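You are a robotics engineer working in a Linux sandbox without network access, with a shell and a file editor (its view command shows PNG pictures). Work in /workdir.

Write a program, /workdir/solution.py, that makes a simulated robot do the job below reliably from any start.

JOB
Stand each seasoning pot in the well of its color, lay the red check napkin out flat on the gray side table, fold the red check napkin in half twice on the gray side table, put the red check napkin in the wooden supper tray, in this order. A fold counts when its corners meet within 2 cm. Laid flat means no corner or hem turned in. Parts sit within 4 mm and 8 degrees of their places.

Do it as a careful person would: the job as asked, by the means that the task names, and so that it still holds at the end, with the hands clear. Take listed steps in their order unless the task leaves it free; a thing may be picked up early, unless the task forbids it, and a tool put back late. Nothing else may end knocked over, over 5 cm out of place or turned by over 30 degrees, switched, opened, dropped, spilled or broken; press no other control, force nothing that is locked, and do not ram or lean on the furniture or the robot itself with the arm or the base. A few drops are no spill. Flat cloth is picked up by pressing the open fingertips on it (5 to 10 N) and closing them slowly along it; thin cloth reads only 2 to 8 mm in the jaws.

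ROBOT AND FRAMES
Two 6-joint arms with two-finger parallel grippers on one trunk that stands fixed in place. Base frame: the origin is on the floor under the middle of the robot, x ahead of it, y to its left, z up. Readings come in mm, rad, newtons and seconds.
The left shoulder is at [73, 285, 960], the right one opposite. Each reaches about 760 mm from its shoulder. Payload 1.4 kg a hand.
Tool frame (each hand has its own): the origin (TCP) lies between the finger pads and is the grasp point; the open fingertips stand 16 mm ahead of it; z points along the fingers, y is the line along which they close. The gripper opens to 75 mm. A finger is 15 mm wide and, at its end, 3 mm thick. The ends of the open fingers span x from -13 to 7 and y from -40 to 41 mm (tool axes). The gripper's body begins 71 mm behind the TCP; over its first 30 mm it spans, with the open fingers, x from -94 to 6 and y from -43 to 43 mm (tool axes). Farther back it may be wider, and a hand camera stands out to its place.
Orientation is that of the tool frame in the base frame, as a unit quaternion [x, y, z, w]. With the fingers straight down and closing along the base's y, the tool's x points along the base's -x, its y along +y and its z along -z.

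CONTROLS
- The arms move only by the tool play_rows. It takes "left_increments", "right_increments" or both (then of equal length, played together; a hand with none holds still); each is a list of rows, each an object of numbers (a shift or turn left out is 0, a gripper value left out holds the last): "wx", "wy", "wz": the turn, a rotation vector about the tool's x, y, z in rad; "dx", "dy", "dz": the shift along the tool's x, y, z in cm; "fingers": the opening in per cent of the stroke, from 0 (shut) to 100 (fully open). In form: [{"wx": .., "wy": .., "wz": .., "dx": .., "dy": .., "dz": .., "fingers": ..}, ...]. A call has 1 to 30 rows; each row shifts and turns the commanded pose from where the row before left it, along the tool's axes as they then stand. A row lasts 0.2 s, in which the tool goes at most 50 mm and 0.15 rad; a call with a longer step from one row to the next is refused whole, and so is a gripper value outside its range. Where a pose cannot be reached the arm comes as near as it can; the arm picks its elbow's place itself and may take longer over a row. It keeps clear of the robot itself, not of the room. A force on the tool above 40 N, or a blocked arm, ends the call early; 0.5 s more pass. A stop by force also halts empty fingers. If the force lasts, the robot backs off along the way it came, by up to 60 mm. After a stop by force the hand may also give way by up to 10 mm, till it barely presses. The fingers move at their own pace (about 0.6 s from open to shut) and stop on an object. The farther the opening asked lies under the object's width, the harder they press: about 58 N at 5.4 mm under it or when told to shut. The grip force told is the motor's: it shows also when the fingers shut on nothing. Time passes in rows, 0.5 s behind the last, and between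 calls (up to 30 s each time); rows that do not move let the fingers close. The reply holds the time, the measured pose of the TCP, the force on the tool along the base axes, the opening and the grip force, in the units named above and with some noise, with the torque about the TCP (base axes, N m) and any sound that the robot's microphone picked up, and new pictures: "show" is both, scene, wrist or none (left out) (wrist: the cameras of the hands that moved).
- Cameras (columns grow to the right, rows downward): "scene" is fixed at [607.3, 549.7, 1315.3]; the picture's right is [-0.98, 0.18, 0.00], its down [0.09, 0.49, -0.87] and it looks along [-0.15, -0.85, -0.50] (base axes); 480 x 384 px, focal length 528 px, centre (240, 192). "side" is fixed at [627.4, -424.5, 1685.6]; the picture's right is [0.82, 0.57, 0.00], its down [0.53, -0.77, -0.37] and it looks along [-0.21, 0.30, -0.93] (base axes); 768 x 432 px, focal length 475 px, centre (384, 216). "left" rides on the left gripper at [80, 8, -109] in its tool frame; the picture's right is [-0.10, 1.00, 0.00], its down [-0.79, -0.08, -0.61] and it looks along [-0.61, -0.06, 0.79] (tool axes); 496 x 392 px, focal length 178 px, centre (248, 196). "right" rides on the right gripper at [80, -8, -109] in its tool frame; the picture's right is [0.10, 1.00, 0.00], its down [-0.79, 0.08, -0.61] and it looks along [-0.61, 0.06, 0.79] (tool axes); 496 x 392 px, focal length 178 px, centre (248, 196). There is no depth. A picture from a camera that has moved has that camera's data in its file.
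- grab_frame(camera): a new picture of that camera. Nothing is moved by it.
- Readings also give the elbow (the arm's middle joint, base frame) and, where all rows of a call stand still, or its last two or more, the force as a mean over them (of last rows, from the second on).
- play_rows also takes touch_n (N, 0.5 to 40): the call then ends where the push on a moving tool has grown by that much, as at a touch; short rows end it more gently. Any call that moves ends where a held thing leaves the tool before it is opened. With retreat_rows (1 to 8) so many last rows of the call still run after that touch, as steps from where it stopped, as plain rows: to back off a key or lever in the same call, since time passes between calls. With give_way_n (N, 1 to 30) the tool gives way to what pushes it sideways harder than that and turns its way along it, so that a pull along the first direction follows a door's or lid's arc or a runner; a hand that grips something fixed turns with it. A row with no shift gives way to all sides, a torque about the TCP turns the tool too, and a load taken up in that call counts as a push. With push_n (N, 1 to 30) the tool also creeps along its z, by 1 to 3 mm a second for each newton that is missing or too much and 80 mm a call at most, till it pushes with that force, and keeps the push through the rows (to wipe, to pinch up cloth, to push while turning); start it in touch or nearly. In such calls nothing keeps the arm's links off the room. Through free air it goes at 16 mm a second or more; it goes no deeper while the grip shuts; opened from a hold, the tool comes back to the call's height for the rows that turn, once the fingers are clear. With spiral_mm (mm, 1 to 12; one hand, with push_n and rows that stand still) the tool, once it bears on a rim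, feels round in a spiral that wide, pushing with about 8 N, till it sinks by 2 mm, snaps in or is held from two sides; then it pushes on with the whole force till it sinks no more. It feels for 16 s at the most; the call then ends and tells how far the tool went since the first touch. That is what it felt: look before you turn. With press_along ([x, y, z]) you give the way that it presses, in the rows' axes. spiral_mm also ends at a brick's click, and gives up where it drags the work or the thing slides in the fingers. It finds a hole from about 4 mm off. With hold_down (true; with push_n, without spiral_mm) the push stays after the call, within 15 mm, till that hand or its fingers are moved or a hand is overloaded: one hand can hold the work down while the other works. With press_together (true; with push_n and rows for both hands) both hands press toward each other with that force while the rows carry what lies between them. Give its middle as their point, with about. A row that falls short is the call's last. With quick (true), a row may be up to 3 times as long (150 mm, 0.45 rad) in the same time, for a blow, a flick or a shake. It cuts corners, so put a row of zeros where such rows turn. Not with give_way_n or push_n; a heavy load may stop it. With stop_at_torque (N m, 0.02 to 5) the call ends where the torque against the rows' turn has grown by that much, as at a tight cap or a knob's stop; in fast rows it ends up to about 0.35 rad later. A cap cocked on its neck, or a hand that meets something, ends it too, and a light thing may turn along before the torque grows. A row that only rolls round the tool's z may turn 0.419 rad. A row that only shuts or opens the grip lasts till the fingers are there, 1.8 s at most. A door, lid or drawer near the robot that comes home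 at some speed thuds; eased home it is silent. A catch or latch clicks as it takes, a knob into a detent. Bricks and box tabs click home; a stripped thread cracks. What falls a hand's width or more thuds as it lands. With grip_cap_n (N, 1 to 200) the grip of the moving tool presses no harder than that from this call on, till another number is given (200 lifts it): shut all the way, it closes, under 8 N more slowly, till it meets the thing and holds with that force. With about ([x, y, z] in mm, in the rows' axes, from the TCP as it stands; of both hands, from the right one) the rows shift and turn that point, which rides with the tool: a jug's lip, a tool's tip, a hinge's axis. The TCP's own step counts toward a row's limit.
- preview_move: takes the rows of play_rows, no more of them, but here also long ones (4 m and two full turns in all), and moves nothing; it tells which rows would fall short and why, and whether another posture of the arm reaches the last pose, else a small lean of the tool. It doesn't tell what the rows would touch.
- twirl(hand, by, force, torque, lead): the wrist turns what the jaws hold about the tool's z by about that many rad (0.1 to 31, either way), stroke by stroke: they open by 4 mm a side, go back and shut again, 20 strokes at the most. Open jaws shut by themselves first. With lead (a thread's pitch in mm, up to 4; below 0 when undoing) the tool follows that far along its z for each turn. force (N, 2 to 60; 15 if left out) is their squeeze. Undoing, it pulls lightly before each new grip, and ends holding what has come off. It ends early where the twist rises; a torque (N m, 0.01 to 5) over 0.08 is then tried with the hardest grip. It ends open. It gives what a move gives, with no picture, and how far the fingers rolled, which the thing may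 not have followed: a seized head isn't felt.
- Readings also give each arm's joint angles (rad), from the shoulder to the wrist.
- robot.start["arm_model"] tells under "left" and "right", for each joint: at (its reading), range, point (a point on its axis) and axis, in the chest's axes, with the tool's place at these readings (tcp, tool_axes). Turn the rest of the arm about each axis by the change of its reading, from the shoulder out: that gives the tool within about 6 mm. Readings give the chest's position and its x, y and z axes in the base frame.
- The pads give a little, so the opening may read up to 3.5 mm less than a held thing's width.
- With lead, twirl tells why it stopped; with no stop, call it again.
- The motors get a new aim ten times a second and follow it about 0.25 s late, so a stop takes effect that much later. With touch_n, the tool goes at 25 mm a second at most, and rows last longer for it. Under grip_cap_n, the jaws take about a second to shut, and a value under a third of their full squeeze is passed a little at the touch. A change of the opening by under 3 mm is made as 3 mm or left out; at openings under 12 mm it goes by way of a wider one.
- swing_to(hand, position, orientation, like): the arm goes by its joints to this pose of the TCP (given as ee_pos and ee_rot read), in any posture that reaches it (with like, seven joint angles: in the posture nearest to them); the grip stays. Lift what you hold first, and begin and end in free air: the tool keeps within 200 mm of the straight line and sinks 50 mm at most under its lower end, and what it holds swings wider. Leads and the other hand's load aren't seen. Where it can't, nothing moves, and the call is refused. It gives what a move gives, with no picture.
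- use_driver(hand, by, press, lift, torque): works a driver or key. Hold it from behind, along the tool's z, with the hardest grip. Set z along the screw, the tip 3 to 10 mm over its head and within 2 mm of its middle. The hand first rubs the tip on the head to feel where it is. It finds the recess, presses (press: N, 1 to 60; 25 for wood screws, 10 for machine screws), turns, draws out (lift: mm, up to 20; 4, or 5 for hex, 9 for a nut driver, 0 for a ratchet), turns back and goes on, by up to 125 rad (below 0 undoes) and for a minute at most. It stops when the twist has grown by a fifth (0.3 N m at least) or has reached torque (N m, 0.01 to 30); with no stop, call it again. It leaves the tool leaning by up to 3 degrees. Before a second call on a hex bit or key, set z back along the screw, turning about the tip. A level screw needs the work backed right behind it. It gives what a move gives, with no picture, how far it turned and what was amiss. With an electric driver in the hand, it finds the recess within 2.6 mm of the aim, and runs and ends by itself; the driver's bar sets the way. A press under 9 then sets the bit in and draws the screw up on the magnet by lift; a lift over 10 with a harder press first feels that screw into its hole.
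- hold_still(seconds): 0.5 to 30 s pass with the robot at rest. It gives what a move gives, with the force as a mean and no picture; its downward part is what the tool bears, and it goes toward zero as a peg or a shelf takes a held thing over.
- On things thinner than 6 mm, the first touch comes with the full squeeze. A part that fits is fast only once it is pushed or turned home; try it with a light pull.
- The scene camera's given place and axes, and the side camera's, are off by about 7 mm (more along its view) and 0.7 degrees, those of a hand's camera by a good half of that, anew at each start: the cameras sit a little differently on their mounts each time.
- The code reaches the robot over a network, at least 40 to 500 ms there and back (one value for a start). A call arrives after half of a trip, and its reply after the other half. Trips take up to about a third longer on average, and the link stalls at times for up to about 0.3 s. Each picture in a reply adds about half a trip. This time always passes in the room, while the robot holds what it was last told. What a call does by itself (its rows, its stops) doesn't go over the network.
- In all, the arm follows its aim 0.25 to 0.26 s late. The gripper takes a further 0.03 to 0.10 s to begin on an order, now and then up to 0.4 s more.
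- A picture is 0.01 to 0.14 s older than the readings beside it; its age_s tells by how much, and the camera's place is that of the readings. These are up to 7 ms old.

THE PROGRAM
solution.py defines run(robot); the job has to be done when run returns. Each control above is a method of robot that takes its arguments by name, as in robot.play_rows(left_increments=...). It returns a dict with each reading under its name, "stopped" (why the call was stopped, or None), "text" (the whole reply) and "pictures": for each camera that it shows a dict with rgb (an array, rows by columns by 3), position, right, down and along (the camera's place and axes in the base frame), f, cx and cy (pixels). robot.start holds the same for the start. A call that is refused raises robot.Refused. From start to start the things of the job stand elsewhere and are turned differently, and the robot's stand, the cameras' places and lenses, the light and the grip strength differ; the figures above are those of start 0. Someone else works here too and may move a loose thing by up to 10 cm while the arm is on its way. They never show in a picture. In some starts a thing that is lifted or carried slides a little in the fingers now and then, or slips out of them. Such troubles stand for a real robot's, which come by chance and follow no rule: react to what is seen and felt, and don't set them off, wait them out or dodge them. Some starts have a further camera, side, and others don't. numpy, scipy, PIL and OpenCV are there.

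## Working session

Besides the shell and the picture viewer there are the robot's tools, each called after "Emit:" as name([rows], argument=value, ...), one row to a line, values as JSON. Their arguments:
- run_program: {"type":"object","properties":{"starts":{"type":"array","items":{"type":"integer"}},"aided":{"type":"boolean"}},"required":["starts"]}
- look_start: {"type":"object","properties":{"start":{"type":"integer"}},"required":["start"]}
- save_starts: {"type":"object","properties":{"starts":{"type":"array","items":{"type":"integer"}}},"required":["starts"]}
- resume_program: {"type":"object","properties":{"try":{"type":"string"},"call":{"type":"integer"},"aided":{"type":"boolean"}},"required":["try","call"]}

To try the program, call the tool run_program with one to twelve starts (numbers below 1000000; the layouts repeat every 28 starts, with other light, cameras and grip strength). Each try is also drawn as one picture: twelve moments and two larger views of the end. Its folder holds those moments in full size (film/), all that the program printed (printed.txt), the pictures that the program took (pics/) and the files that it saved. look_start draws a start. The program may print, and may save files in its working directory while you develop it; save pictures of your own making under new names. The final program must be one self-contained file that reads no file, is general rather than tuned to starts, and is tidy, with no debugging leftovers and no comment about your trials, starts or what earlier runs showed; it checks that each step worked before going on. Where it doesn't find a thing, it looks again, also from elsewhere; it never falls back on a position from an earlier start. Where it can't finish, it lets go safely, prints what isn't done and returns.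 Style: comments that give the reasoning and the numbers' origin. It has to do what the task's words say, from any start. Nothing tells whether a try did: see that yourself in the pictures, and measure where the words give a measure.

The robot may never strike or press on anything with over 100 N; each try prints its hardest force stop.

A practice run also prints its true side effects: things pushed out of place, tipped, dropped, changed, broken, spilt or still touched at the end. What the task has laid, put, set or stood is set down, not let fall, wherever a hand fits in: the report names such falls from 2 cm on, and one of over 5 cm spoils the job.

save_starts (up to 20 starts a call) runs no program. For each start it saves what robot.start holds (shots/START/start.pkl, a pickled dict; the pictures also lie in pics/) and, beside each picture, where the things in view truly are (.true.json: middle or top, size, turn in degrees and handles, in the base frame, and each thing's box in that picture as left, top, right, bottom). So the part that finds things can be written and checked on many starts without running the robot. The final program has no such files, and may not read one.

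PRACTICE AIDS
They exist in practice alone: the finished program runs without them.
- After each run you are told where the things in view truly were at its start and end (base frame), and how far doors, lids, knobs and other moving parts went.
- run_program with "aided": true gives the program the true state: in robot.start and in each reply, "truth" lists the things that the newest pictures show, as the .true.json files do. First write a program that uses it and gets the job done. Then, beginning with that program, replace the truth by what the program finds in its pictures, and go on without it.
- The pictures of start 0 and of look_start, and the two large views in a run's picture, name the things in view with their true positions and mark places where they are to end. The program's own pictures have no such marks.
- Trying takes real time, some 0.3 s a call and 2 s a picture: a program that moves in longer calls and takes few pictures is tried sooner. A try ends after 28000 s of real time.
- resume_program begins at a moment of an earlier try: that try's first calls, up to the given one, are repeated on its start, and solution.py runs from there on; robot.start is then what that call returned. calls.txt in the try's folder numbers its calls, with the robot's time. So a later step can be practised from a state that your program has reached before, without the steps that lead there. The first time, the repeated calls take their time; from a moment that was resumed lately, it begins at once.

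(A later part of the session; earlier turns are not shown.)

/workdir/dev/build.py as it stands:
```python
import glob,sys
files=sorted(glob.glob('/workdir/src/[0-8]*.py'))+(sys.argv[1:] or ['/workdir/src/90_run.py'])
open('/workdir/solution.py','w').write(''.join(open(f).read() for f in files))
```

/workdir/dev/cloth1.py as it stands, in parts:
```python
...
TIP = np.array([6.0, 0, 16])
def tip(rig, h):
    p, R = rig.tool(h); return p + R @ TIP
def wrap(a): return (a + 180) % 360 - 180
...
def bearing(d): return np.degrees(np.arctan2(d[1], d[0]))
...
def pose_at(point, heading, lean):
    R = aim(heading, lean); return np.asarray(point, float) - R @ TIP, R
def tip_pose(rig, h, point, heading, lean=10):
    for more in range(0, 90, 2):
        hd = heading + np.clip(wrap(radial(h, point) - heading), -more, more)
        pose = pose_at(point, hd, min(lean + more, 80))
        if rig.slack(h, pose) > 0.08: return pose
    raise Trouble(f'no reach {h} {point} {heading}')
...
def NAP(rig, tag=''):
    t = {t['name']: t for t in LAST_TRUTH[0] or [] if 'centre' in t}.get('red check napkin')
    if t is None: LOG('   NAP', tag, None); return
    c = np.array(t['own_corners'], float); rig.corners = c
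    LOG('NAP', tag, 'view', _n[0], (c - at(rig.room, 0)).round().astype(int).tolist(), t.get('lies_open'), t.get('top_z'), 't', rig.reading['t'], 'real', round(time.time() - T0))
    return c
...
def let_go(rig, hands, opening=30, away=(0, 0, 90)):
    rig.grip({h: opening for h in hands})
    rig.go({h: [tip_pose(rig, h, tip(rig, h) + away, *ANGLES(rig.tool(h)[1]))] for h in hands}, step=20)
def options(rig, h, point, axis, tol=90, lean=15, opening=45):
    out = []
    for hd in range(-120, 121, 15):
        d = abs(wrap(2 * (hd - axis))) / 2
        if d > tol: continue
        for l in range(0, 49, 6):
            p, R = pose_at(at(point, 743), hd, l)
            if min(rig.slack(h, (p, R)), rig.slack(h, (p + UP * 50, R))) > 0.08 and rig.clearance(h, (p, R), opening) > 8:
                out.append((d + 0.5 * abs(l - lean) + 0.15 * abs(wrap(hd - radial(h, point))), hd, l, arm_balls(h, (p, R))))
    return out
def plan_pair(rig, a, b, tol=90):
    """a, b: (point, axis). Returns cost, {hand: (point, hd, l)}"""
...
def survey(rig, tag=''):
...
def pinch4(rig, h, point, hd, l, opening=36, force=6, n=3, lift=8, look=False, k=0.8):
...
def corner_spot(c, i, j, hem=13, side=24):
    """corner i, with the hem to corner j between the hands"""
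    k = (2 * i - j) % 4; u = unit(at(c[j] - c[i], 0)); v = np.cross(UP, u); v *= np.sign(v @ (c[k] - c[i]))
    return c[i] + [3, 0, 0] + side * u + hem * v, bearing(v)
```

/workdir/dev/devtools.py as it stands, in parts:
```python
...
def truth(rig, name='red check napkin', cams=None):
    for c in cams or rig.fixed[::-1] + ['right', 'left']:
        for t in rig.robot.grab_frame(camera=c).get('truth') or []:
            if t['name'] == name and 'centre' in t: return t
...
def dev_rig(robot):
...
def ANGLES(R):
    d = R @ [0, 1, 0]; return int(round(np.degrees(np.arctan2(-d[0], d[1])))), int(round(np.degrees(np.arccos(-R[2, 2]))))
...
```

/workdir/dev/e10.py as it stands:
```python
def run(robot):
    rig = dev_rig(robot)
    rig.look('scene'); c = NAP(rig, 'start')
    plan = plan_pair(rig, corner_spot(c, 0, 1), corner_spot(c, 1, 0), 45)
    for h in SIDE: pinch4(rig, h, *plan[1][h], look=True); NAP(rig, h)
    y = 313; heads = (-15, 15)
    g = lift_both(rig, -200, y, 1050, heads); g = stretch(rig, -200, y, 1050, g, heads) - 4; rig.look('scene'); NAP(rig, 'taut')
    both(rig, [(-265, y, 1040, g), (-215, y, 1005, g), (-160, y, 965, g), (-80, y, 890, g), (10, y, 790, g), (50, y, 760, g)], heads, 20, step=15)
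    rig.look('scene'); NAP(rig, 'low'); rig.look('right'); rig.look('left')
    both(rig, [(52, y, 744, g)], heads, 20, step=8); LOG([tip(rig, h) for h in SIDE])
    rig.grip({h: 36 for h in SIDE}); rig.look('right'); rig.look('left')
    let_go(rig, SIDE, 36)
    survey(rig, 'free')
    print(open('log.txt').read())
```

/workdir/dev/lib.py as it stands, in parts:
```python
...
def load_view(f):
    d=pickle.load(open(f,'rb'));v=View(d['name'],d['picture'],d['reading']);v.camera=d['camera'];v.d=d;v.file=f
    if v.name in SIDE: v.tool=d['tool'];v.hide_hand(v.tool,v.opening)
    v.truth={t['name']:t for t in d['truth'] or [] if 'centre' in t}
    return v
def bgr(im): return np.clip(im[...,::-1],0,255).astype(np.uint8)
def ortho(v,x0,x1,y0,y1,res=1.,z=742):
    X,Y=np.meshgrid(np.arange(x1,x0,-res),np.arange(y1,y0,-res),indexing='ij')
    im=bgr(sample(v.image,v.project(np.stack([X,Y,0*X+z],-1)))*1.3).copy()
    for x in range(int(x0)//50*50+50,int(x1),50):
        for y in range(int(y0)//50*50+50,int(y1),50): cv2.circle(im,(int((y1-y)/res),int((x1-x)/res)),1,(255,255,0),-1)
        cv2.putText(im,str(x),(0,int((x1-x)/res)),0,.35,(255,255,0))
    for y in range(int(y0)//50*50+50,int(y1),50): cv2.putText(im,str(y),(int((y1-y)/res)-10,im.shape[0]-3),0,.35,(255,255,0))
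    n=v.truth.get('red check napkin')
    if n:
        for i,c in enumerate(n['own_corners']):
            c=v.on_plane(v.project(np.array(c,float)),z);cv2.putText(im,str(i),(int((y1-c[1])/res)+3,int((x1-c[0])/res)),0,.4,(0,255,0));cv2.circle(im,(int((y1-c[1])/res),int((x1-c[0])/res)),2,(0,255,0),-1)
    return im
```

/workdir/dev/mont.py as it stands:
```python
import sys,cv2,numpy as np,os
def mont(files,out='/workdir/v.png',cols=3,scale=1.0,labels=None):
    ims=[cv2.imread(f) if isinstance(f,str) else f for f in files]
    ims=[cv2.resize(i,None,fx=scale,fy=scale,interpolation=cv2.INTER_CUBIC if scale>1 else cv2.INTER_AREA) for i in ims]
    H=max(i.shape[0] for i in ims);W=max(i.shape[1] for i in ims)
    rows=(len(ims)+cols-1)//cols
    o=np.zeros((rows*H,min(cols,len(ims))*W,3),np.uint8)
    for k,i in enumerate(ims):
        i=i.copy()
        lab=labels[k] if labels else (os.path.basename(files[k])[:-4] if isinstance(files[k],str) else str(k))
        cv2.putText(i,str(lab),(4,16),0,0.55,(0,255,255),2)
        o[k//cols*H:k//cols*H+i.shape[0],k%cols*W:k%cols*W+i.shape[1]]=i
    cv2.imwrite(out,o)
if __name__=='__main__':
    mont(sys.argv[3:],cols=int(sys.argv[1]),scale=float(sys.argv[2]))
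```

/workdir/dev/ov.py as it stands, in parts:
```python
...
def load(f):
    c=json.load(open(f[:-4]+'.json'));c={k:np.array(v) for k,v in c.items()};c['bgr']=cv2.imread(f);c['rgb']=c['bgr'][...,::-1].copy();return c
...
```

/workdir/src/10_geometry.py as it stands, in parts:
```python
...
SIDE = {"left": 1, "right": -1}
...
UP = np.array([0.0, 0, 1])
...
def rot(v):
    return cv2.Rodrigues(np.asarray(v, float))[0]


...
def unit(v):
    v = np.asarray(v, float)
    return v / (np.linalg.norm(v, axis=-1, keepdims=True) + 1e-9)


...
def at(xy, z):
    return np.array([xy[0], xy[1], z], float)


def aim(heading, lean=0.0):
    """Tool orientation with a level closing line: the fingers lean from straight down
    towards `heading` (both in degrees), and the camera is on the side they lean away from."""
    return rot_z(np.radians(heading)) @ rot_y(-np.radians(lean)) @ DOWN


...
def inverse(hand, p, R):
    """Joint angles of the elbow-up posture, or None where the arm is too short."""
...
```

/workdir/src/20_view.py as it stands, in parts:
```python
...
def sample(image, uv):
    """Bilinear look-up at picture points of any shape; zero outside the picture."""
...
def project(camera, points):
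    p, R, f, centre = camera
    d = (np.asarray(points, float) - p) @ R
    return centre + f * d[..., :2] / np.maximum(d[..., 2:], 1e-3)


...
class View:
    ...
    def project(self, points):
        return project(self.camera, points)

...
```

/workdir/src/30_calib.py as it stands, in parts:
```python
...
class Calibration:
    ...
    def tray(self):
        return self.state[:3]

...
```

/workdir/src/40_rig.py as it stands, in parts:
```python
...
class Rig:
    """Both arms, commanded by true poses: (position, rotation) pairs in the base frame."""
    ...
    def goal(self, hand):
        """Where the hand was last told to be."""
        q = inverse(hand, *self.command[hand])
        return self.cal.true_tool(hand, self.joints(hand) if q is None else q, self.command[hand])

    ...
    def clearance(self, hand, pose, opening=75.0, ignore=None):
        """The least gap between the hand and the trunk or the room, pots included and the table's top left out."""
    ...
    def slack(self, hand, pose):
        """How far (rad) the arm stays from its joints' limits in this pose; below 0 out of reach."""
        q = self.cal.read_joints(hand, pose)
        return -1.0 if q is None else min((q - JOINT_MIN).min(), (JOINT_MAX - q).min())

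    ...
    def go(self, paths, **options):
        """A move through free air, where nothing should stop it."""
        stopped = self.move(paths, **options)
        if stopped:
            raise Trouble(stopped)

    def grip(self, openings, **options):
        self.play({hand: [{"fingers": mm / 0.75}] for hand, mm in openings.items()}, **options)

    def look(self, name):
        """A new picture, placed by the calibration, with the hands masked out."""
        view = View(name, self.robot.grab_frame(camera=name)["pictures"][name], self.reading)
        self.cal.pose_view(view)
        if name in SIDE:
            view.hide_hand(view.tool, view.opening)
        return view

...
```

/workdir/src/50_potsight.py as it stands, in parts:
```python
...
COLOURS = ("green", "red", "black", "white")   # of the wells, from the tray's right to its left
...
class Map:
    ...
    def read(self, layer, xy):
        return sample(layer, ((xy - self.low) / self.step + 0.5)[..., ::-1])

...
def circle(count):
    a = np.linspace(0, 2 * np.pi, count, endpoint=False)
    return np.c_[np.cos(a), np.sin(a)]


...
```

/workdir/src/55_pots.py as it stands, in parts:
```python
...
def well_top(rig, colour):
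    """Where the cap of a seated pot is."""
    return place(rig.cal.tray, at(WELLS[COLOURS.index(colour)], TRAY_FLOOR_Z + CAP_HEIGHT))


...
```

```bash
cd /workdir/dev; cat >> lib.py <<'E'
class FakeRobot:
    def __init__(s, fixed):
        s.start={'pictures':{n:None for n in fixed},'t':1}
        for h in SIDE:
            p,R=np.array([215.,320*SIDE[h],1000]),aim(0,5)
            s.start.update({h+'_ee_pos':p,h+'_ee_rot':Rotation.from_matrix(R).as_quat(),h+'_joint angles':np.insert(inverse(h,p,R),2,0),h+'_gripper_width':75.})
def fake_rig(start,tray=None):
    state,cov,fixed=pickle.load(open(f'/workdir/cache/{start}.pkl','rb'))
    rig=Rig(FakeRobot(fixed));rig.cal.state,rig.cal.cov=state,cov
    if tray is not None: rig.cal.state[:3]=tray
    rig.room=rig.cal.tray.copy();rig.pots={c:well_top(rig,c) for c in COLOURS};return rig
def LOG(*a): pass
E
cat > t.py <<'E'
from lib import *
exec(open('cloth1.py').read())
rig=fake_rig(2);c=np.array([[497.0, 123.0, 741.0], [540.0, -162.0, 746.0], [303.0, -181.0, 768.0], [315.0, 80.0, 745.0]])
a,b=corner_spot(c,0,1),corner_spot(c,1,0);print(a,b)
for hd in range(-90,91,15): print(hd,[(round(rig.clearance('left',pose_at(a[0],hd,l),45)),round(rig.slack('left',pose_at(a[0],hd,l)),1)) for l in (0,12,24,36,48)])
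print([o[:3] for o in options(rig,'right',*b,45)][:5])
E
python3 t.py
```

```text
(array([490.73,  97.33, 741.  ]), np.float64(-171.4200872246199)) (array([ 526.56, -140.21,  746.  ]), np.float64(-171.4200872246199))
-90 [(32, np.float64(0.5)), (13, np.float64(0.7)), (-15, np.float64(0.9)), (-38, np.float64(0.9)), (-43, np.float64(0.7))]
-75 [(24, np.float64(0.5)), (13, np.float64(0.8)), (-15, np.float64(1.0)), (-41, np.float64(1.0)), (-46, np.float64(0.9))]
-60 [(15, np.float64(0.4)), (3, np.float64(0.8)), (-15, np.float64(1.1)), (-33, np.float64(1.2)), (-38, np.float64(1.0))]
-45 [(5, np.float64(0.3)), (-2, np.float64(0.8)), (-10, np.float64(1.2)), (-10, np.float64(1.2)), (-6, np.float64(0.9))]
-30 [(0, np.float64(0.2)), (-6, np.float64(0.8)), (-4, np.float64(1.2)), (-1, np.float64(1.1)), (0, np.float64(0.9))]
-15 [(-4, np.float64(0.3)), (-1, np.float64(0.8)), (4, np.float64(1.2)), (4, np.float64(1.1)), (0, np.float64(0.9))]
0 [(-1, np.float64(0.3)), (5, np.float64(0.8)), (5, np.float64(1.2)), (5, np.float64(1.2)), (1, np.float64(1.0))]
15 [(2, np.float64(0.4)), (1, np.float64(0.8)), (5, np.float64(1.1)), (5, np.float64(1.1)), (6, np.float64(0.9))]
30 [(-11, np.float64(0.5)), (-6, np.float64(0.8)), (0, np.float64(1.0)), (4, np.float64(1.0)), (5, np.float64(0.8))]
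45 [(-19, np.float64(0.6)), (-12, np.float64(0.7)), (-3, np.float64(0.8)), (5, np.float64(0.7)), (7, np.float64(0.7))]
60 [(-15, np.float64(0.6)), (-7, np.float64(0.6)), (0, np.float64(0.5)), (8, np.float64(0.4)), (10, np.float64(0.3))]
75 [(-9, np.float64(0.4)), (-1, np.float64(0.3)), (9, np.float64(0.2)), (12, np.float64(0.1)), (15, np.float64(-0.1))]
90 [(-17, np.float64(0.1)), (-7, np.float64(0.0)), (6, np.float64(-0.1)), (17, np.float64(-0.2)), (21, -1.0)]
[(np.float64(50.41575474016571), -30, 6), (np.float64(47.41575474016571), -30, 12), (np.float64(47.41575474016571), -30, 18), (np.float64(50.41575474016571), -30, 24), (np.float64(53.41575474016571), -30, 30)]
```

```bash
cd /workdir; sed -i 's/rig.clearance(h, (p, R), opening) > 8:/rig.clearance(h, (p, R), opening) > 3:/' dev/cloth1.py; sed -i 's/corner_spot(c, 1, 0), 45)/corner_spot(c, 1, 0), 25)/' dev/e10.py; python3 dev/build.py dev/devtools.py dev/cloth1.py dev/e10.py
```

```text
(no output)
```

Emit:
resume_program(try="023_start2", call=194, aided=true)

```text
start 2: the program ran to its end; ended at 372 s after 43 calls; force stops 0; side effects: none; picture: runs/026_start2/film.png
truly, at the start (base frame, mm): white seasoning pot middle [329.0, -428.0, 768.0], turned -112.0 degrees; black seasoning pot middle [310.0, -197.0, 768.0], turned -134.0 degrees; red seasoning pot middle [338.0, -493.0, 768.0], turned 104.0 degrees; green seasoning pot middle [311.0, -328.0, 768.0], turned 124.0 degrees; red check napkin middle [563.0, -46.0, 759.0], its own corners [[503.0, -40.0, 743.0], [545.0, -116.0, 741.0], [611.0, -105.0, 741.0], [561.0, 63.0, 741.0]], 21% lying open; gray side table top [485.0, 65.0, 740.0], turned -90.0 degrees; wooden supper tray top [557.0, -380.0, 745.0], turned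 -90.0 degrees; wooden supper tray middle [530.0, -380.0, 752.0], turned -90.0 degrees; piston ring middle [420.0, 170.0, 744.0], turned -90.0 degrees; roll of ground lamb middle [510.0, 167.0, 777.0], turned -90.0 degrees; small ceramic coaster middle [510.0, 167.0, 743.0], turned 0.0 degrees; piston middle [425.0, 255.0, 757.0], turned -90.0 degrees; hand wheel middle [347.0, 285.0, 747.0], turned -90.0 degrees; stuffer barrel middle [510.0, 249.0, 782.0], turned -90.0 degrees
truly, at the end (base frame, mm): white seasoning pot middle [420.0, -299.0, 774.0], turned -112.0 degrees; black seasoning pot middle [419.0, -353.0, 774.0], turned -135.0 degrees; red seasoning pot middle [418.0, -407.0, 774.0], turned 178.0 degrees; green seasoning pot middle [420.0, -461.0, 774.0], turned 123.0 degrees; red check napkin middle [461.0, -61.0, 742.0], its own corners [[598.0, 72.0, 748.0], [603.0, -198.0, 753.0], [310.0, -205.0, 743.0], [330.0, 83.0, 758.0]], 96% lying open; gray side table top [485.0, 65.0, 740.0], turned -90.0 degrees; wooden supper tray top [557.0, -380.0, 745.0], turned -90.0 degrees; hand wheel middle [347.0, 285.0, 747.0], turned -90.0 degrees; stuffing nozzle middle [350.0, 382.0, 750.0], turned 0.0 degrees; spindle holder middle [355.0, 490.0, 755.0], turned -90.0 degrees; piston middle [425.0, 255.0, 757.0], turned -90.0 degrees; piston ring middle [420.0, 170.0, 744.0], turned -90.0 degrees; stuffer base middle [473.0, 385.0, 820.0], turned -90.0 degrees; stuffer barrel middle [510.0, 249.0, 782.0], turned -90.0 degrees; wooden supper tray middle [530.0, -380.0, 752.0], turned -90.0 degrees; roll of ground lamb middle [510.0, 167.0, 777.0], turned -90.0 degrees
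NAP start view 1 [[-37, 505, 741], [6, 220, 746], [-231, 201, 768], [-219, 462, 745]] 0.8 771.0 t 311.7 real 2
   pinch left [490.7  97.3] hd 0 lean 12 near [ 0.8 -0.1  4.1] pressed [-0.   0.8 -4.8] [2.9, -1.4, 8.0] shut [ 0.5  1.2 -4.7] w 1.3 t 323.8
NAP left view 4 [[-33, 483, 742], [12, 249, 746], [-221, 207, 767], [-199, 466, 741]] 0.78 769.0 t 323.8 real 15
   pinch right [ 526.6 -140.2] hd 15 lean 12 near [0.9 0.9 5.1] pressed [0.4 0.6 0.2] [2.3, 1.0, 7.7] shut [ 0.2  3.  -0.3] w 1.6 t 336.2
NAP right view 7 [[-33, 483, 742], [4, 246, 758], [-221, 206, 767], [-199, 466, 741]] 0.79 769.0 t 336.2 real 35
   lift gaps [87, 87, 86, 86, 86, 86, 87, 88] 9.0
   stretch [(252, 5, 4), (264, 13, 10)] 1.3 1.6
NAP taut view 8 [[-195, 443, 1047], [-190, 193, 1068], [-275, 188, 796], [-221, 467, 803]] 0.19 1068.0 t 343.6 real 51
NAP low view 9 [[60, 439, 756], [60, 195, 777], [-223, 177, 743], [-204, 465, 758]] 0.92 777.0 t 352.7 real 71
[array([587.6,  50.2, 745.8]), array([ 586.2, -191.5,  746.8])]
NAP free view 15 [[64, 454, 748], [69, 184, 753], [-224, 177, 743], [-204, 465, 758]] 0.96 758.0 t 368.9 real 89
```

```bash
cd /workdir/dev; python3 states.py 026 2 1.1 free; cp ../v.png ../v1.png; python3 - <<'E'
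from lib import *
fs=sorted(glob.glob('/workdir/runs/026_start2/views/*.pkl'))
ims=[]
for i in (1,3,6,7,8,10,9,12,11):
    v=load_view(fs[i]);im=bgr(v.image*1.2)
    if v.name in SIDE: im=im[40:260,110:390];im=cv2.resize(im,None,fx=1.5,fy=1.5,interpolation=cv2.INTER_CUBIC)
    else: im=im[40:370,60:480]
    ims.append(im)
mont(ims+[cv2.resize(cv2.imread('/workdir/v1.png'),(330,330),interpolation=cv2.INTER_AREA)],cols=4,labels=[fs[i][-14:-4] for i in (1,3,6,7,8,10,9,12,11)]+['end'])
E
```

```text
(no output)
```

View /workdir/v.png

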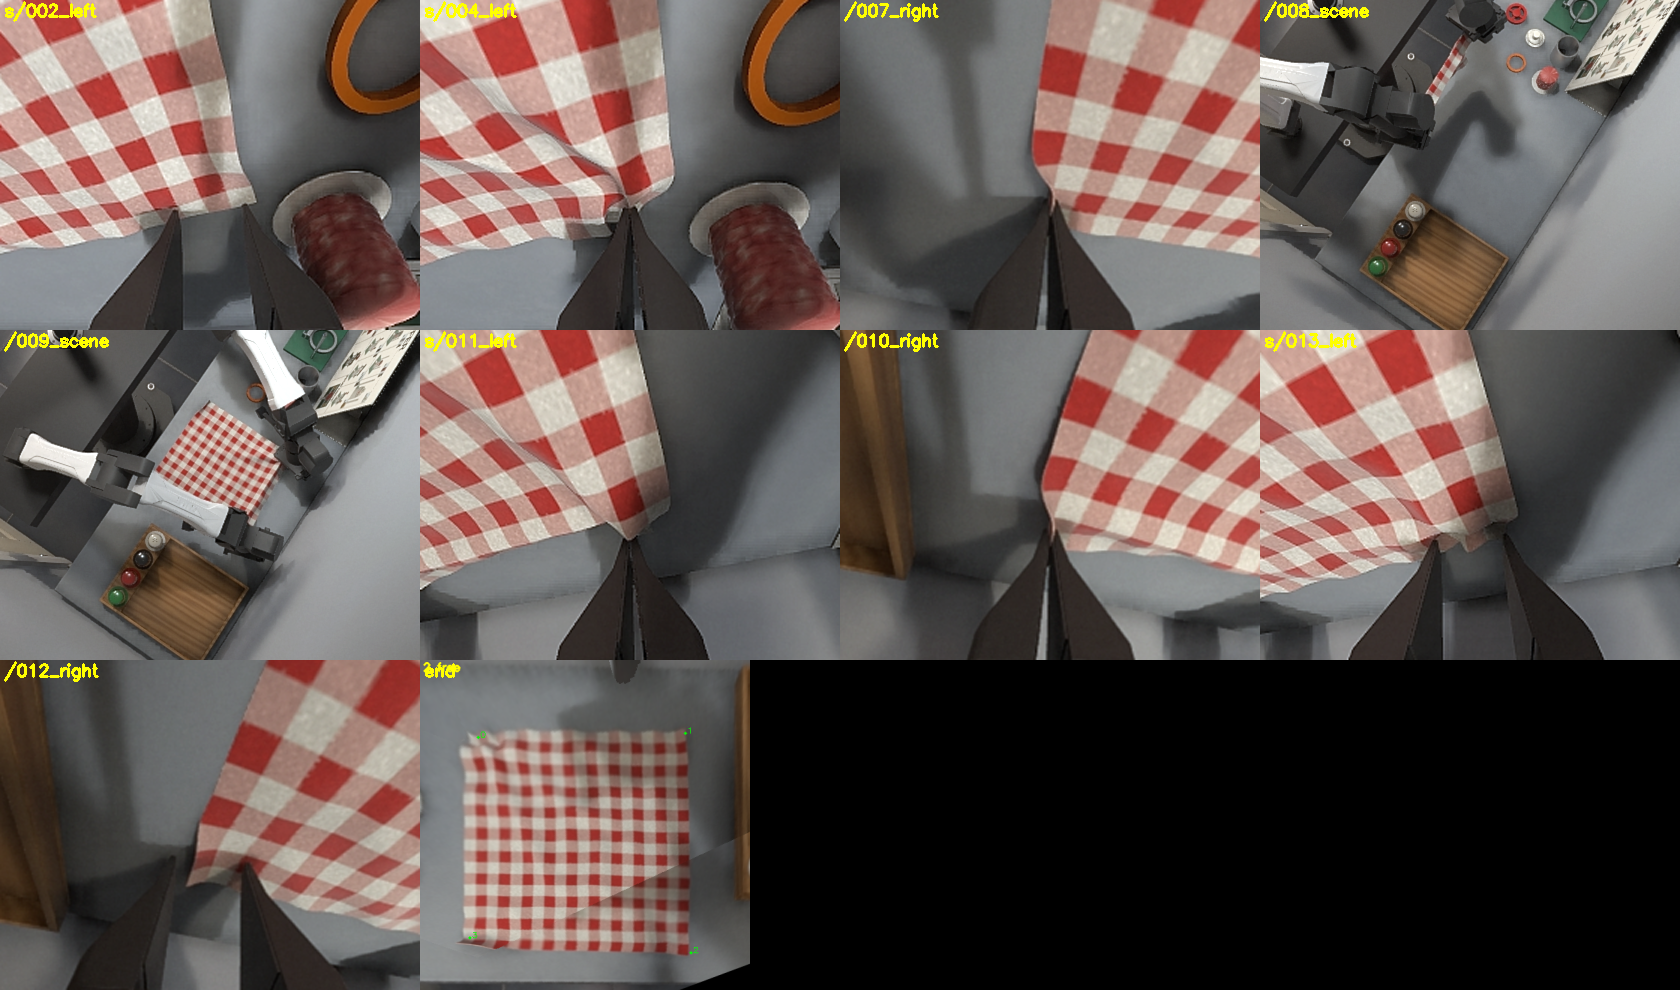

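```bash
cd /workdir; tail -1 runs/026_start2/calls.txt; cat >> dev/cloth1.py <<'E'
def arc(rig, ends, poses, height, low=746, **kw):
    """ends: hand -> target xy; poses: hand -> (hd, lean) at the end"""
    paths = {}
    for h in ends:
        a, b = tip(rig, h), at(ends[h], low); A = np.array(ANGLES(rig.goal(h)[1]))
        paths[h] = [tip_pose(rig, h, a + s * (b - a) + UP * z * height, *(A + s * (np.array(poses[h]) - A)))
                    for s, z in ((.1, .35), (.3, .8), (.5, 1), (.7, .85), (.9, .45), (1, .12))]
    rig.go(paths, step=15)
    for n in ['scene'] + list(ends): rig.look(n)
    rig.go({h: [tip_pose(rig, h, at(ends[h], low), *poses[h])] for h in ends}, step=8)
E
cat > dev/e11.py <<'E'
def run(robot):
    rig = dev_rig(robot)
    rig.look('scene'); c = NAP(rig, 'start')
    plan = plan_pair(rig, corner_spot(c, 0, 1, side=16), corner_spot(c, 1, 0, side=20), 25)
    for h in SIDE: pinch4(rig, h, *plan[1][h]); NAP(rig, h)
    arc(rig, {'left': corner_spot(c, 3, 2, side=18)[0], 'right': corner_spot(c, 2, 3)[0]}, {'left': (0, 24), 'right': (0, 24)}, 110, 748)
    rig.grip({h: 36 for h in SIDE}); let_go(rig, SIDE, 36)
    survey(rig, 'fold1'); c = rig.corners + [3, 0, 0]
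    l, r = (c[0] + c[3]) / 2, (c[1] + c[2]) / 2
    a, b = l + [72, -22, 0], r + [72, 22, 0]
    o = min(options(rig, 'right', a, 90, 20), key=lambda o: o[0]); pinch4(rig, 'right', a, *o[1:3], look=True, force=8)
    arc(rig, {'right': b}, {'right': o[1:3]}, 90, 750)
    rig.grip({'right': 36}); let_go(rig, ['right'], 36)
    survey(rig, 'fold2')
    print(open('log.txt').read())
E
python3 dev/build.py dev/devtools.py dev/cloth1.py dev/e11.py
```

```text
237 371.8 s play_rows
```

Emit:
resume_program(try="026_start2", call=237, aided=true)

```text
start 2: the program ran to its end; ended at 472 s after 57 calls; force stops 0; side effects: none; picture: runs/027_start2/film.png
truly, at the start (base frame, mm): white seasoning pot middle [329.0, -428.0, 768.0], turned -112.0 degrees; black seasoning pot middle [310.0, -197.0, 768.0], turned -134.0 degrees; red seasoning pot middle [338.0, -493.0, 768.0], turned 104.0 degrees; green seasoning pot middle [311.0, -328.0, 768.0], turned 124.0 degrees; red check napkin middle [563.0, -46.0, 759.0], its own corners [[503.0, -40.0, 743.0], [545.0, -116.0, 741.0], [611.0, -105.0, 741.0], [561.0, 63.0, 741.0]], 21% lying open; gray side table top [485.0, 65.0, 740.0], turned -90.0 degrees; wooden supper tray top [557.0, -380.0, 745.0], turned -90.0 degrees; wooden supper tray middle [530.0, -380.0, 752.0], turned -90.0 degrees; piston ring middle [420.0, 170.0, 744.0], turned -90.0 degrees; roll of ground lamb middle [510.0, 167.0, 777.0], turned -90.0 degrees; small ceramic coaster middle [510.0, 167.0, 743.0], turned 0.0 degrees; piston middle [425.0, 255.0, 757.0], turned -90.0 degrees; hand wheel middle [347.0, 285.0, 747.0], turned -90.0 degrees; stuffer barrel middle [510.0, 249.0, 782.0], turned -90.0 degrees
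truly, at the end (base frame, mm): white seasoning pot middle [420.0, -299.0, 774.0], turned -112.0 degrees; black seasoning pot middle [419.0, -353.0, 774.0], turned -135.0 degrees; red seasoning pot middle [418.0, -407.0, 774.0], turned 178.0 degrees; green seasoning pot middle [420.0, -461.0, 774.0], turned 123.0 degrees; red check napkin middle [380.0, -141.0, 749.0], its own corners [[460.0, -135.0, 751.0], [342.0, -182.0, 743.0], [315.0, -198.0, 741.0], [459.0, -106.0, 751.0]], 20% lying open; gray side table top [485.0, 65.0, 740.0], turned -90.0 degrees; wooden supper tray top [557.0, -380.0, 745.0], turned -90.0 degrees; hand wheel middle [347.0, 285.0, 747.0], turned -90.0 degrees; stuffing nozzle middle [350.0, 382.0, 750.0], turned 0.0 degrees; spindle holder middle [355.0, 490.0, 755.0], turned -90.0 degrees; piston middle [425.0, 255.0, 757.0], turned -90.0 degrees; piston ring middle [420.0, 170.0, 744.0], turned -90.0 degrees; stuffer base middle [473.0, 385.0, 820.0], turned -90.0 degrees; stuffer barrel middle [510.0, 249.0, 782.0], turned -90.0 degrees; wooden supper tray middle [530.0, -380.0, 752.0], turned -90.0 degrees; roll of ground lamb middle [510.0, 167.0, 777.0], turned -90.0 degrees
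NAP start view 1 [[64, 454, 748], [69, 184, 753], [-224, 177, 743], [-204, 465, 758]] 0.96 758.0 t 371.8 real 79
   pinch left [588.3  55.8] hd 0 lean 30 near [ 1.6 -0.8  3.7] pressed [ 2.4 -0.2 -3.8] [2.2, -1.3, 4.5] shut [ 6.1  0.3 -4.9] w 2.2 t 388.8
NAP left view 1 [[64, 454, 748], [69, 184, 753], [-224, 177, 743], [-204, 465, 758]] 0.96 758.0 t 388.8 real 95
   pinch right [ 592.6 -178.2] hd 0 lean 24 near [2.8 0.6 5.7] pressed [2.  0.2 1.1] [2.9, 1.5, 7.3] shut [5.1 3.2 0.3] w 1.0 t 401.9
NAP right view 1 [[64, 454, 748], [69, 184, 753], [-224, 177, 743], [-204, 465, 758]] 0.96 758.0 t 401.9 real 113
NAP fold1 view 6 [[-177, 468, 742], [-194, 196, 744], [-212, 171, 741], [-216, 463, 742]] 0.42 759.0 t 421.9 real 138
   pinch right [412.5  61.5] hd 90 lean 12 near [3.  4.8 4. ] pressed [3.3 4.4 1.9] [3.2, 2.2, 9.2] shut [-0.2  2.9  1.8] w 3.8 t 448.9
NAP fold2 view 13 [[-74, 247, 751], [-192, 200, 743], [-219, 184, 741], [-75, 276, 751]] 0.2 788.0 t 468.7 real 207
```

```bash
cd /workdir/dev; cat > pv.py <<'E'
# usage: pv.py rundir idx,idx,... [cols] : views by number; hand views cropped round the fingers; o<n> = orthophoto of views n-1,n
from lib import *
d='/workdir/runs/'+sys.argv[1];ims=[];lab=[]
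def orth(vs,res=1.1,box=(-270,170,100,530)):
    t=vs[0].d['tray']
    X,Y=np.meshgrid(np.arange(t[0]+box[1],t[0]+box[0],-res),np.arange(t[1]+box[3],t[1]+box[2],-res),indexing='ij');Q=np.stack([X,Y,0*X+742],-1)
    w=np.array([(sample(v.free,v.project(Q))>.99)*(unit(v.camera[0]-Q)[...,2]+.01)/np.linalg.norm(v.camera[0]-Q,axis=2) for v in vs])
    I=np.array([sample(v.image,v.project(Q)) for v in vs]);im=np.take_along_axis(I,w.argmax(0)[None,...,None],0)[0]
    im=bgr(im*210/np.percentile(im[...,0],98)).copy();nn=vs[-1].truth.get('red check napkin')
    for i,c in enumerate(nn['own_corners'] if nn else []):
        u,v=int((t[1]+box[3]-c[1])/res),int((t[0]+box[1]-c[0]-3)/res);cv2.circle(im,(u,v),2,(0,255,0),-1);cv2.putText(im,str(i),(u+3,v),0,.4,(0,255,0))
    return im
def V(n): return load_view(glob.glob(f'{d}/views/{n:03d}_*.pkl')[0])
for a in sys.argv[2].split(','):
    if a[0]=='o': im=orth([V(int(a[1:])-1),V(int(a[1:]))])
    elif a[0]=='t': im=orth([V(int(a[1:]))],.8,(-160,160,-150,170))
    else:
        v=V(int(a));im=bgr(v.image*1.2)
        if v.name in SIDE: im=cv2.resize(im[0:260,100:400],None,fx=1.33,fy=1.33,interpolation=cv2.INTER_CUBIC)
        else:
            u,w=v.project(np.r_[v.d['tray'][:2]+[-60,260],800]).astype(int);u,w=max(u-133,0),max(w-125,0);im=cv2.resize(im[w:w+250,u:u+266],None,fx=1.5,fy=1.5,interpolation=cv2.INTER_CUBIC)
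    ims.append(im);lab.append(a)
mont(ims,cols=int(sys.argv[3]) if len(sys.argv)>3 else 4,labels=lab)
E
python3 pv.py 027_start2 3,4,o6,7,9,10,11,o13
```

```text
(no output)
```

View /workdir/v.png

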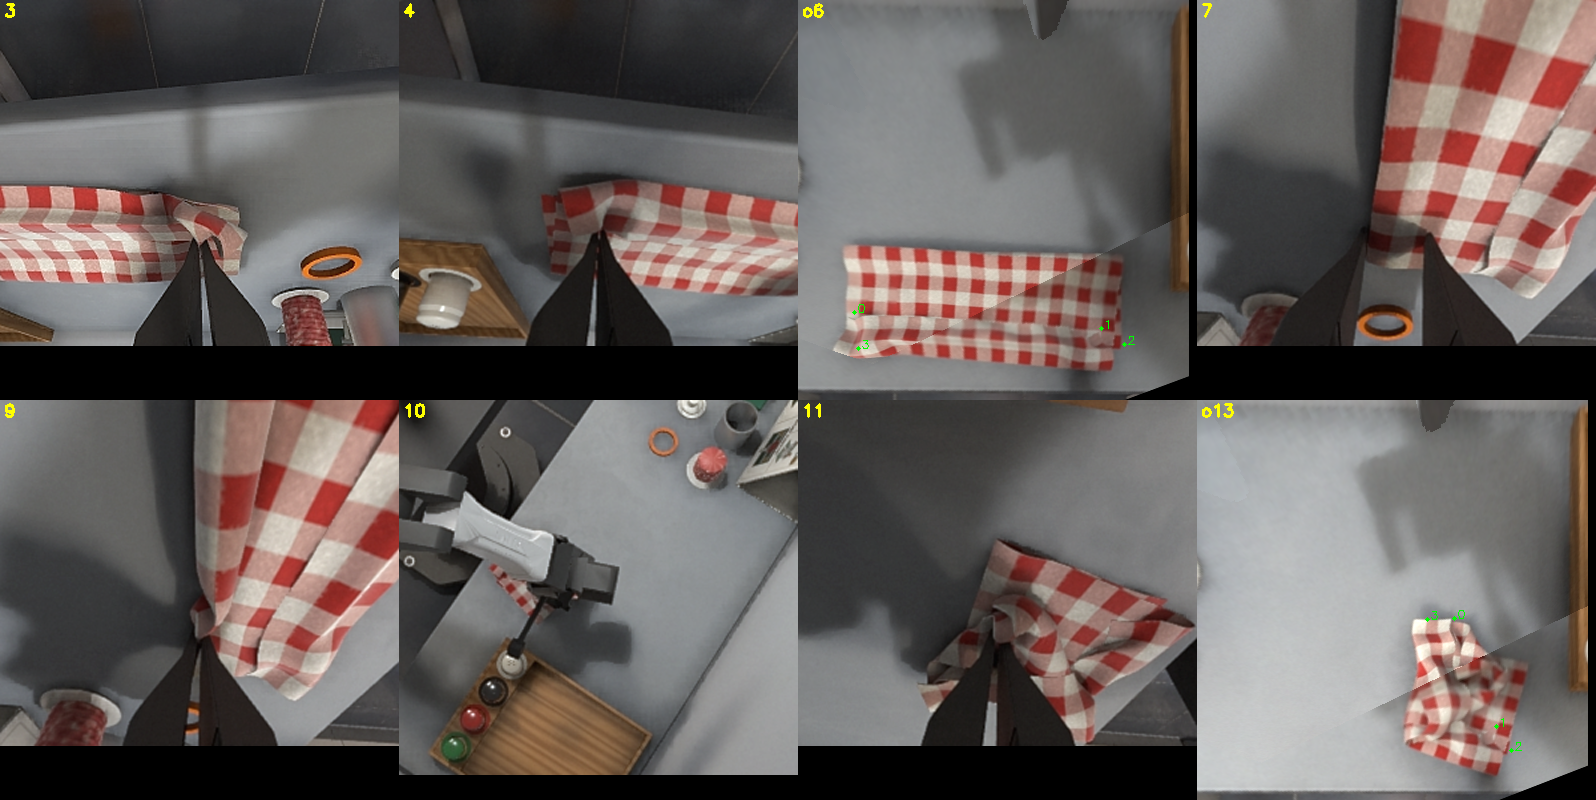

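```bash
cd /workdir; cat >> dev/cloth1.py <<'E'
def shifted(rig, hands, steps, tilt_axis=None, **kw):
    """steps: (offset from the start, z, tilt deg)"""
    paths = {}
    for h in hands:
        a, (hd, l) = rig.anchor[h]
        paths[h] = []
        for d, z, t in steps:
            p, R = tip_pose(rig, h, at(a + d, z), hd, l)
            if t: R = rot(np.radians(t) * tilt_axis) @ R; p = at(a + d, z) - R @ TIP
            paths[h].append((p, R))
    LOG('   path', [(round(min(rig.clearance(h, p, 5) for p in paths[h])), round(min(rig.slack(h, p) for p in paths[h]), 2)) for h in hands])
    rig.go(paths, **kw)
def ridge_fold(rig, hands, d, back, hang=178, tilt=30):
    rig.anchor = {h: (tip(rig, h), ANGLES(rig.goal(h)[1])) for h in hands}; ax = np.cross(UP, d)
    shifted(rig, hands, [(0 * d, 830, 0), (-back * d, 740 + hang, 0)], step=15); rig.look('scene'); NAP(rig, 'hang'); rig.look('right')
    shifted(rig, hands, [((s - back) * d, 740 + z, t) for s, z, t in ((20, 155, 0), (55, 130, tilt * .2), (110, 85, tilt * .6), (160, 35, tilt), (178, 12, tilt))], ax, step=12)
    rig.look('scene'); NAP(rig, 'low'); rig.look('right')
    rig.grip({h: 24 for h in hands})
    rig.go({h: [(rig.goal(h)[0] - rig.goal(h)[1][:, 2] * 40, rig.goal(h)[1]), tip_pose(rig, h, at(tip(rig, h), 850), *rig.anchor[h][1])] for h in hands}, step=15)
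E
cat > dev/e12.py <<'E'
def run(robot):
    rig = dev_rig(robot)
    rig.look('scene'); c = NAP(rig, 'start') + [3, 0, 0]
    c[0, 1] += 18; c[3, 1] += 5; c[3, 0] -= 15
    n, f = (c[2] + c[3]) / 2, (c[0] + c[1]) / 2; u = unit(at(f - n, 0)); a = bearing(u)
    pinch4(rig, 'right', f - 22 * u, a, 24, look=True); pinch4(rig, 'left', n + 10 * u, a, 6)
    ridge_fold(rig, list(SIDE), np.cross(UP, u), 45)
    survey(rig, 'fold1'); c = rig.corners + [3, 0, 0]
    n, f = (c[2] + c[3]) / 2, (c[0] + c[1]) / 2; u = unit(at(f - n, 0)); v = np.cross(UP, u); m = (n + f) / 2 + 73 * v
    pinch4(rig, 'right', m, bearing(v), 12, force=8, look=True)
    ridge_fold(rig, ['right'], -u, 70)
    survey(rig, 'fold2')
    print(open('log.txt').read())
E
python3 dev/build.py dev/devtools.py dev/cloth1.py dev/e12.py
```

```text
(no output)
```

Emit:
resume_program(try="026_start2", call=237, aided=true)

```text
start 2: the program crashed; ended at 376 s after 2 calls; force stops 0; side effects: none; picture: runs/028_start2/film.png
truly, at the start (base frame, mm): white seasoning pot middle [329.0, -428.0, 768.0], turned -112.0 degrees; black seasoning pot middle [310.0, -197.0, 768.0], turned -134.0 degrees; red seasoning pot middle [338.0, -493.0, 768.0], turned 104.0 degrees; green seasoning pot middle [311.0, -328.0, 768.0], turned 124.0 degrees; red check napkin middle [563.0, -46.0, 759.0], its own corners [[503.0, -40.0, 743.0], [545.0, -116.0, 741.0], [611.0, -105.0, 741.0], [561.0, 63.0, 741.0]], 21% lying open; gray side table top [485.0, 65.0, 740.0], turned -90.0 degrees; wooden supper tray top [557.0, -380.0, 745.0], turned -90.0 degrees; wooden supper tray middle [530.0, -380.0, 752.0], turned -90.0 degrees; piston ring middle [420.0, 170.0, 744.0], turned -90.0 degrees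; roll of ground lamb middle [510.0, 167.0, 777.0], turned -90.0 degrees; small ceramic coaster middle [510.0, 167.0, 743.0], turned 0.0 degrees; piston middle [425.0, 255.0, 757.0], turned -90.0 degrees; hand wheel middle [347.0, 285.0, 747.0], turned -90.0 degrees; stuffer barrel middle [510.0, 249.0, 782.0], turned -90.0 degrees
truly, at the end (base frame, mm): white seasoning pot middle [420.0, -299.0, 774.0], turned -112.0 degrees; black seasoning pot middle [419.0, -353.0, 774.0], turned -135.0 degrees; red seasoning pot middle [418.0, -407.0, 774.0], turned 178.0 degrees; green seasoning pot middle [420.0, -461.0, 774.0], turned 123.0 degrees; red check napkin middle [461.0, -61.0, 742.0], its own corners [[598.0, 72.0, 748.0], [603.0, -198.0, 753.0], [310.0, -205.0, 743.0], [330.0, 83.0, 758.0]], 96% lying open; gray side table top [485.0, 65.0, 740.0], turned -90.0 degrees; wooden supper tray top [557.0, -380.0, 745.0], turned -90.0 degrees; roll of ground lamb middle [510.0, 167.0, 777.0], turned -90.0 degrees; small ceramic coaster middle [510.0, 167.0, 743.0], turned 0.0 degrees; piston ring middle [420.0, 170.0, 744.0], turned -90.0 degrees; hand wheel middle [347.0, 285.0, 747.0], turned -90.0 degrees; stuffing nozzle middle [350.0, 382.0, 750.0], turned 0.0 degrees; stuffer barrel middle [510.0, 249.0, 782.0], turned -90.0 degrees; spindle middle [355.0, 490.0, 784.0], turned 0.0 degrees; spindle holder middle [355.0, 490.0, 755.0], turned -90.0 degrees; piston middle [425.0, 255.0, 757.0], turned -90.0 degrees
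Traceback (most recent call last):
  File "solution.py", line 1320, in run
    pinch4(rig, 'right', f - 22 * u, a, 24, look=True); pinch4(rig, 'left', n + 10 * u, a, 6)
    ~~~~~~^^^^^^^^^^^^^^^^^^^^^^^^^^^^^^^^^^^^^^^^^^^^
  File "solution.py", line 1270, in pinch4
    rig.go({h: [(p + UP * 40, R)]})
    ~~~~~~^^^^^^^^^^^^^^^^^^^^^^^^^
  File "solution.py", line 583, in go
    stopped = self.move(paths, **options)
  File "solution.py", line 567, in move
    raise Trouble(f"the {hand} hand does not reach {ends[hand][0].round()}")
<run_path>.Trouble: the right hand does not reach [582. -54. 805.]
```

```bash
cd /workdir; python3 - <<'E'
s=open('dev/cloth1.py').read()
s=s.replace("""    for hd in range(-120, 121, 15):
        d = abs(wrap(2 * (hd - axis))) / 2
        if d > tol: continue
        for l in range(0, 49, 6):""","""    for hd in wrap(axis + np.arange(0, 360, 15)):
        d = abs(wrap(2 * (hd - axis))) / 2
        if d > tol or abs(hd) > 135: continue
        for l in range(0, 49, 6):""")
s+="""def best(rig, h, point, axis, tol=1, lean=10): return min(options(rig, h, point, axis, tol, lean), key=lambda o: o[0])[1:3]
"""
open('dev/cloth1.py','w').write(s)
s=open('dev/e12.py').read()
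s=s.replace("f - 22 * u, a, 24,","f - 22 * u, *best(rig, 'right', f - 22 * u, a),").replace("n + 10 * u, a, 6)","n + 10 * u, *best(rig, 'left', n + 10 * u, a))").replace("m, bearing(v), 12,","m, *best(rig, 'right', m, bearing(v)),")
open('dev/e12.py','w').write(s)
E
python3 dev/build.py dev/devtools.py dev/cloth1.py dev/e12.py
```

```text
(no output)
```

Emit:
resume_program(try="026_start2", call=237, aided=true)

```text
start 2: the program crashed; ended at 407 s after 24 calls; force stops 0; side effects: check napkin is still touched; picture: runs/029_start2/film.png
truly, at the start (base frame, mm): white seasoning pot middle [329.0, -428.0, 768.0], turned -112.0 degrees; black seasoning pot middle [310.0, -197.0, 768.0], turned -134.0 degrees; red seasoning pot middle [338.0, -493.0, 768.0], turned 104.0 degrees; green seasoning pot middle [311.0, -328.0, 768.0], turned 124.0 degrees; red check napkin middle [563.0, -46.0, 759.0], its own corners [[503.0, -40.0, 743.0], [545.0, -116.0, 741.0], [611.0, -105.0, 741.0], [561.0, 63.0, 741.0]], 21% lying open; gray side table top [485.0, 65.0, 740.0], turned -90.0 degrees; wooden supper tray top [557.0, -380.0, 745.0], turned -90.0 degrees; wooden supper tray middle [530.0, -380.0, 752.0], turned -90.0 degrees; piston ring middle [420.0, 170.0, 744.0], turned -90.0 degrees; roll of ground lamb middle [510.0, 167.0, 777.0], turned -90.0 degrees; small ceramic coaster middle [510.0, 167.0, 743.0], turned 0.0 degrees; piston middle [425.0, 255.0, 757.0], turned -90.0 degrees; hand wheel middle [347.0, 285.0, 747.0], turned -90.0 degrees; stuffer barrel middle [510.0, 249.0, 782.0], turned -90.0 degrees
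truly, at the end (base frame, mm): white seasoning pot middle [420.0, -299.0, 774.0], turned -112.0 degrees; black seasoning pot middle [419.0, -353.0, 774.0], turned -135.0 degrees; red seasoning pot middle [418.0, -407.0, 774.0], turned 178.0 degrees; green seasoning pot middle [420.0, -461.0, 774.0], turned 123.0 degrees; red check napkin middle [521.0, -86.0, 794.0], its own corners [[666.0, -119.0, 817.0], [614.0, -92.0, 786.0], [389.0, -191.0, 742.0], [479.0, 53.0, 758.0]], 49% lying open; gray side table top [485.0, 65.0, 740.0], turned -90.0 degrees; wooden supper tray top [557.0, -380.0, 745.0], turned -90.0 degrees; piston ring middle [420.0, 170.0, 744.0], turned -90.0 degrees; roll of ground lamb middle [510.0, 167.0, 777.0], turned -90.0 degrees; small ceramic coaster middle [510.0, 167.0, 743.0], turned 0.0 degrees; wooden supper tray middle [530.0, -380.0, 752.0], turned -90.0 degrees; piston middle [425.0, 255.0, 757.0], turned -90.0 degrees; hand wheel middle [347.0, 285.0, 747.0], turned -90.0 degrees; stuffer barrel middle [510.0, 249.0, 782.0], turned -90.0 degrees
Traceback (most recent call last):
  File "solution.py", line 1322, in run
    ridge_fold(rig, list(SIDE), np.cross(UP, u), 45)
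    ~~~~~~~~~~^^^^^^^^^^^^^^^^^^^^^^^^^^^^^^^^^^^^^^
  File "solution.py", line 1311, in ridge_fold
    shifted(rig, hands, [((s - back) * d, 740 + z, t) for s, z, t in ((20, 155, 0), (55, 130, tilt * .2), (110, 85, tilt * .6), (160, 35, tilt), (178, 12, tilt))], ax, step=12)
    ~~~~~~~^^^^^^^^^^^^^^^^^^^^^^^^^^^^^^^^^^^^^^^^^^^^^^^^^^^^^^^^^^^^^^^^^^^^^^^^^^^^^^^^^^^^^^^^^^^^^^^^^^^^^^^^^^^^^^^^^^^^^^^^^^^^^^^^^^^^^^^^^^^^^^^^^^^^^^^^^^^^^^^^^^^^^
  File "solution.py", line 1307, in shifted
    rig.go(paths, **kw)
    ~~~~~~^^^^^^^^^^^^^
  File "solution.py", line 583, in go
    stopped = self.move(paths, **options)
  File "solution.py", line 567, in move
    raise Trouble(f"the {hand} hand does not reach {ends[hand][0].round()}")
<run_path>.Trouble: the right hand does not reach [580.  15. 841.]
```

```bash
cd /workdir/dev; cut -c1-200 ../runs/029_start2/log.txt; python3 pv.py 029_start2 3,4,5,6
```

```text
NAP start view 1 [[64, 454, 748], [69, 184, 753], [-224, 177, 743], [-204, 465, 758]] 0.96 758.0 t 371.8 real 2
   pinch right [581.5 -54.3] hd 1 lean 30 near [3.  0.7 4.3] pressed [5.3 1.7 1.5] [1.9, 2.1, 7.2] shut [7.2 1.7 1. ] w 1.6 t 390.4
   TEXT ['left hand out of reach, approached as far as the arm can: row 9 (row 9: the arm would meet the other arm; short by 7.0 mm and 0.0 rad)']
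   TEXT ['left hand out of reach, approached as far as the arm can: row 1 (row 1: the arm would meet the other arm; short by 39.0 mm and 0.017 rad)']
   TEXT ['left hand out of reach, approached as far as the arm can: row 1 (row 1: the arm would meet the other arm; short by 10.0 mm and 0.0 rad)']
   TEXT ['left hand out of reach, approached as far as the arm can: row 1 (row 1: the arm would meet the other arm; short by 9.0 mm and 0.0 rad)']
   TEXT ['left hand out of reach, approached as far as the arm can: row 1 (row 1: the arm would meet the other arm; short by 9.0 mm and 0.0 rad)']
   TEXT ['left hand out of reach, approached as far as the arm can: row 1 (row 1: the arm would meet the other arm; short by 10.0 mm and 0.0 rad)']
   pinch left [325.5 -58.3] hd 1 lean 12 near [-30.6  73.3 125.4] pressed [-31.2  73.9 114. ] [0.1, -0.2, 1.0] shut [-31.5  75.  107. ] w 0.0 t 402.9
   path [(17, np.float64(0.38)), (58, np.float64(0.2))]
NAP hang view 5 [[133, 264, 817], [65, 302, 786], [-145, 191, 742], [-55, 435, 758]] 0.48 912.0 t 406.2 real 52
   path [(-1, np.float64(0.46)), (-12, -1.0)]
```

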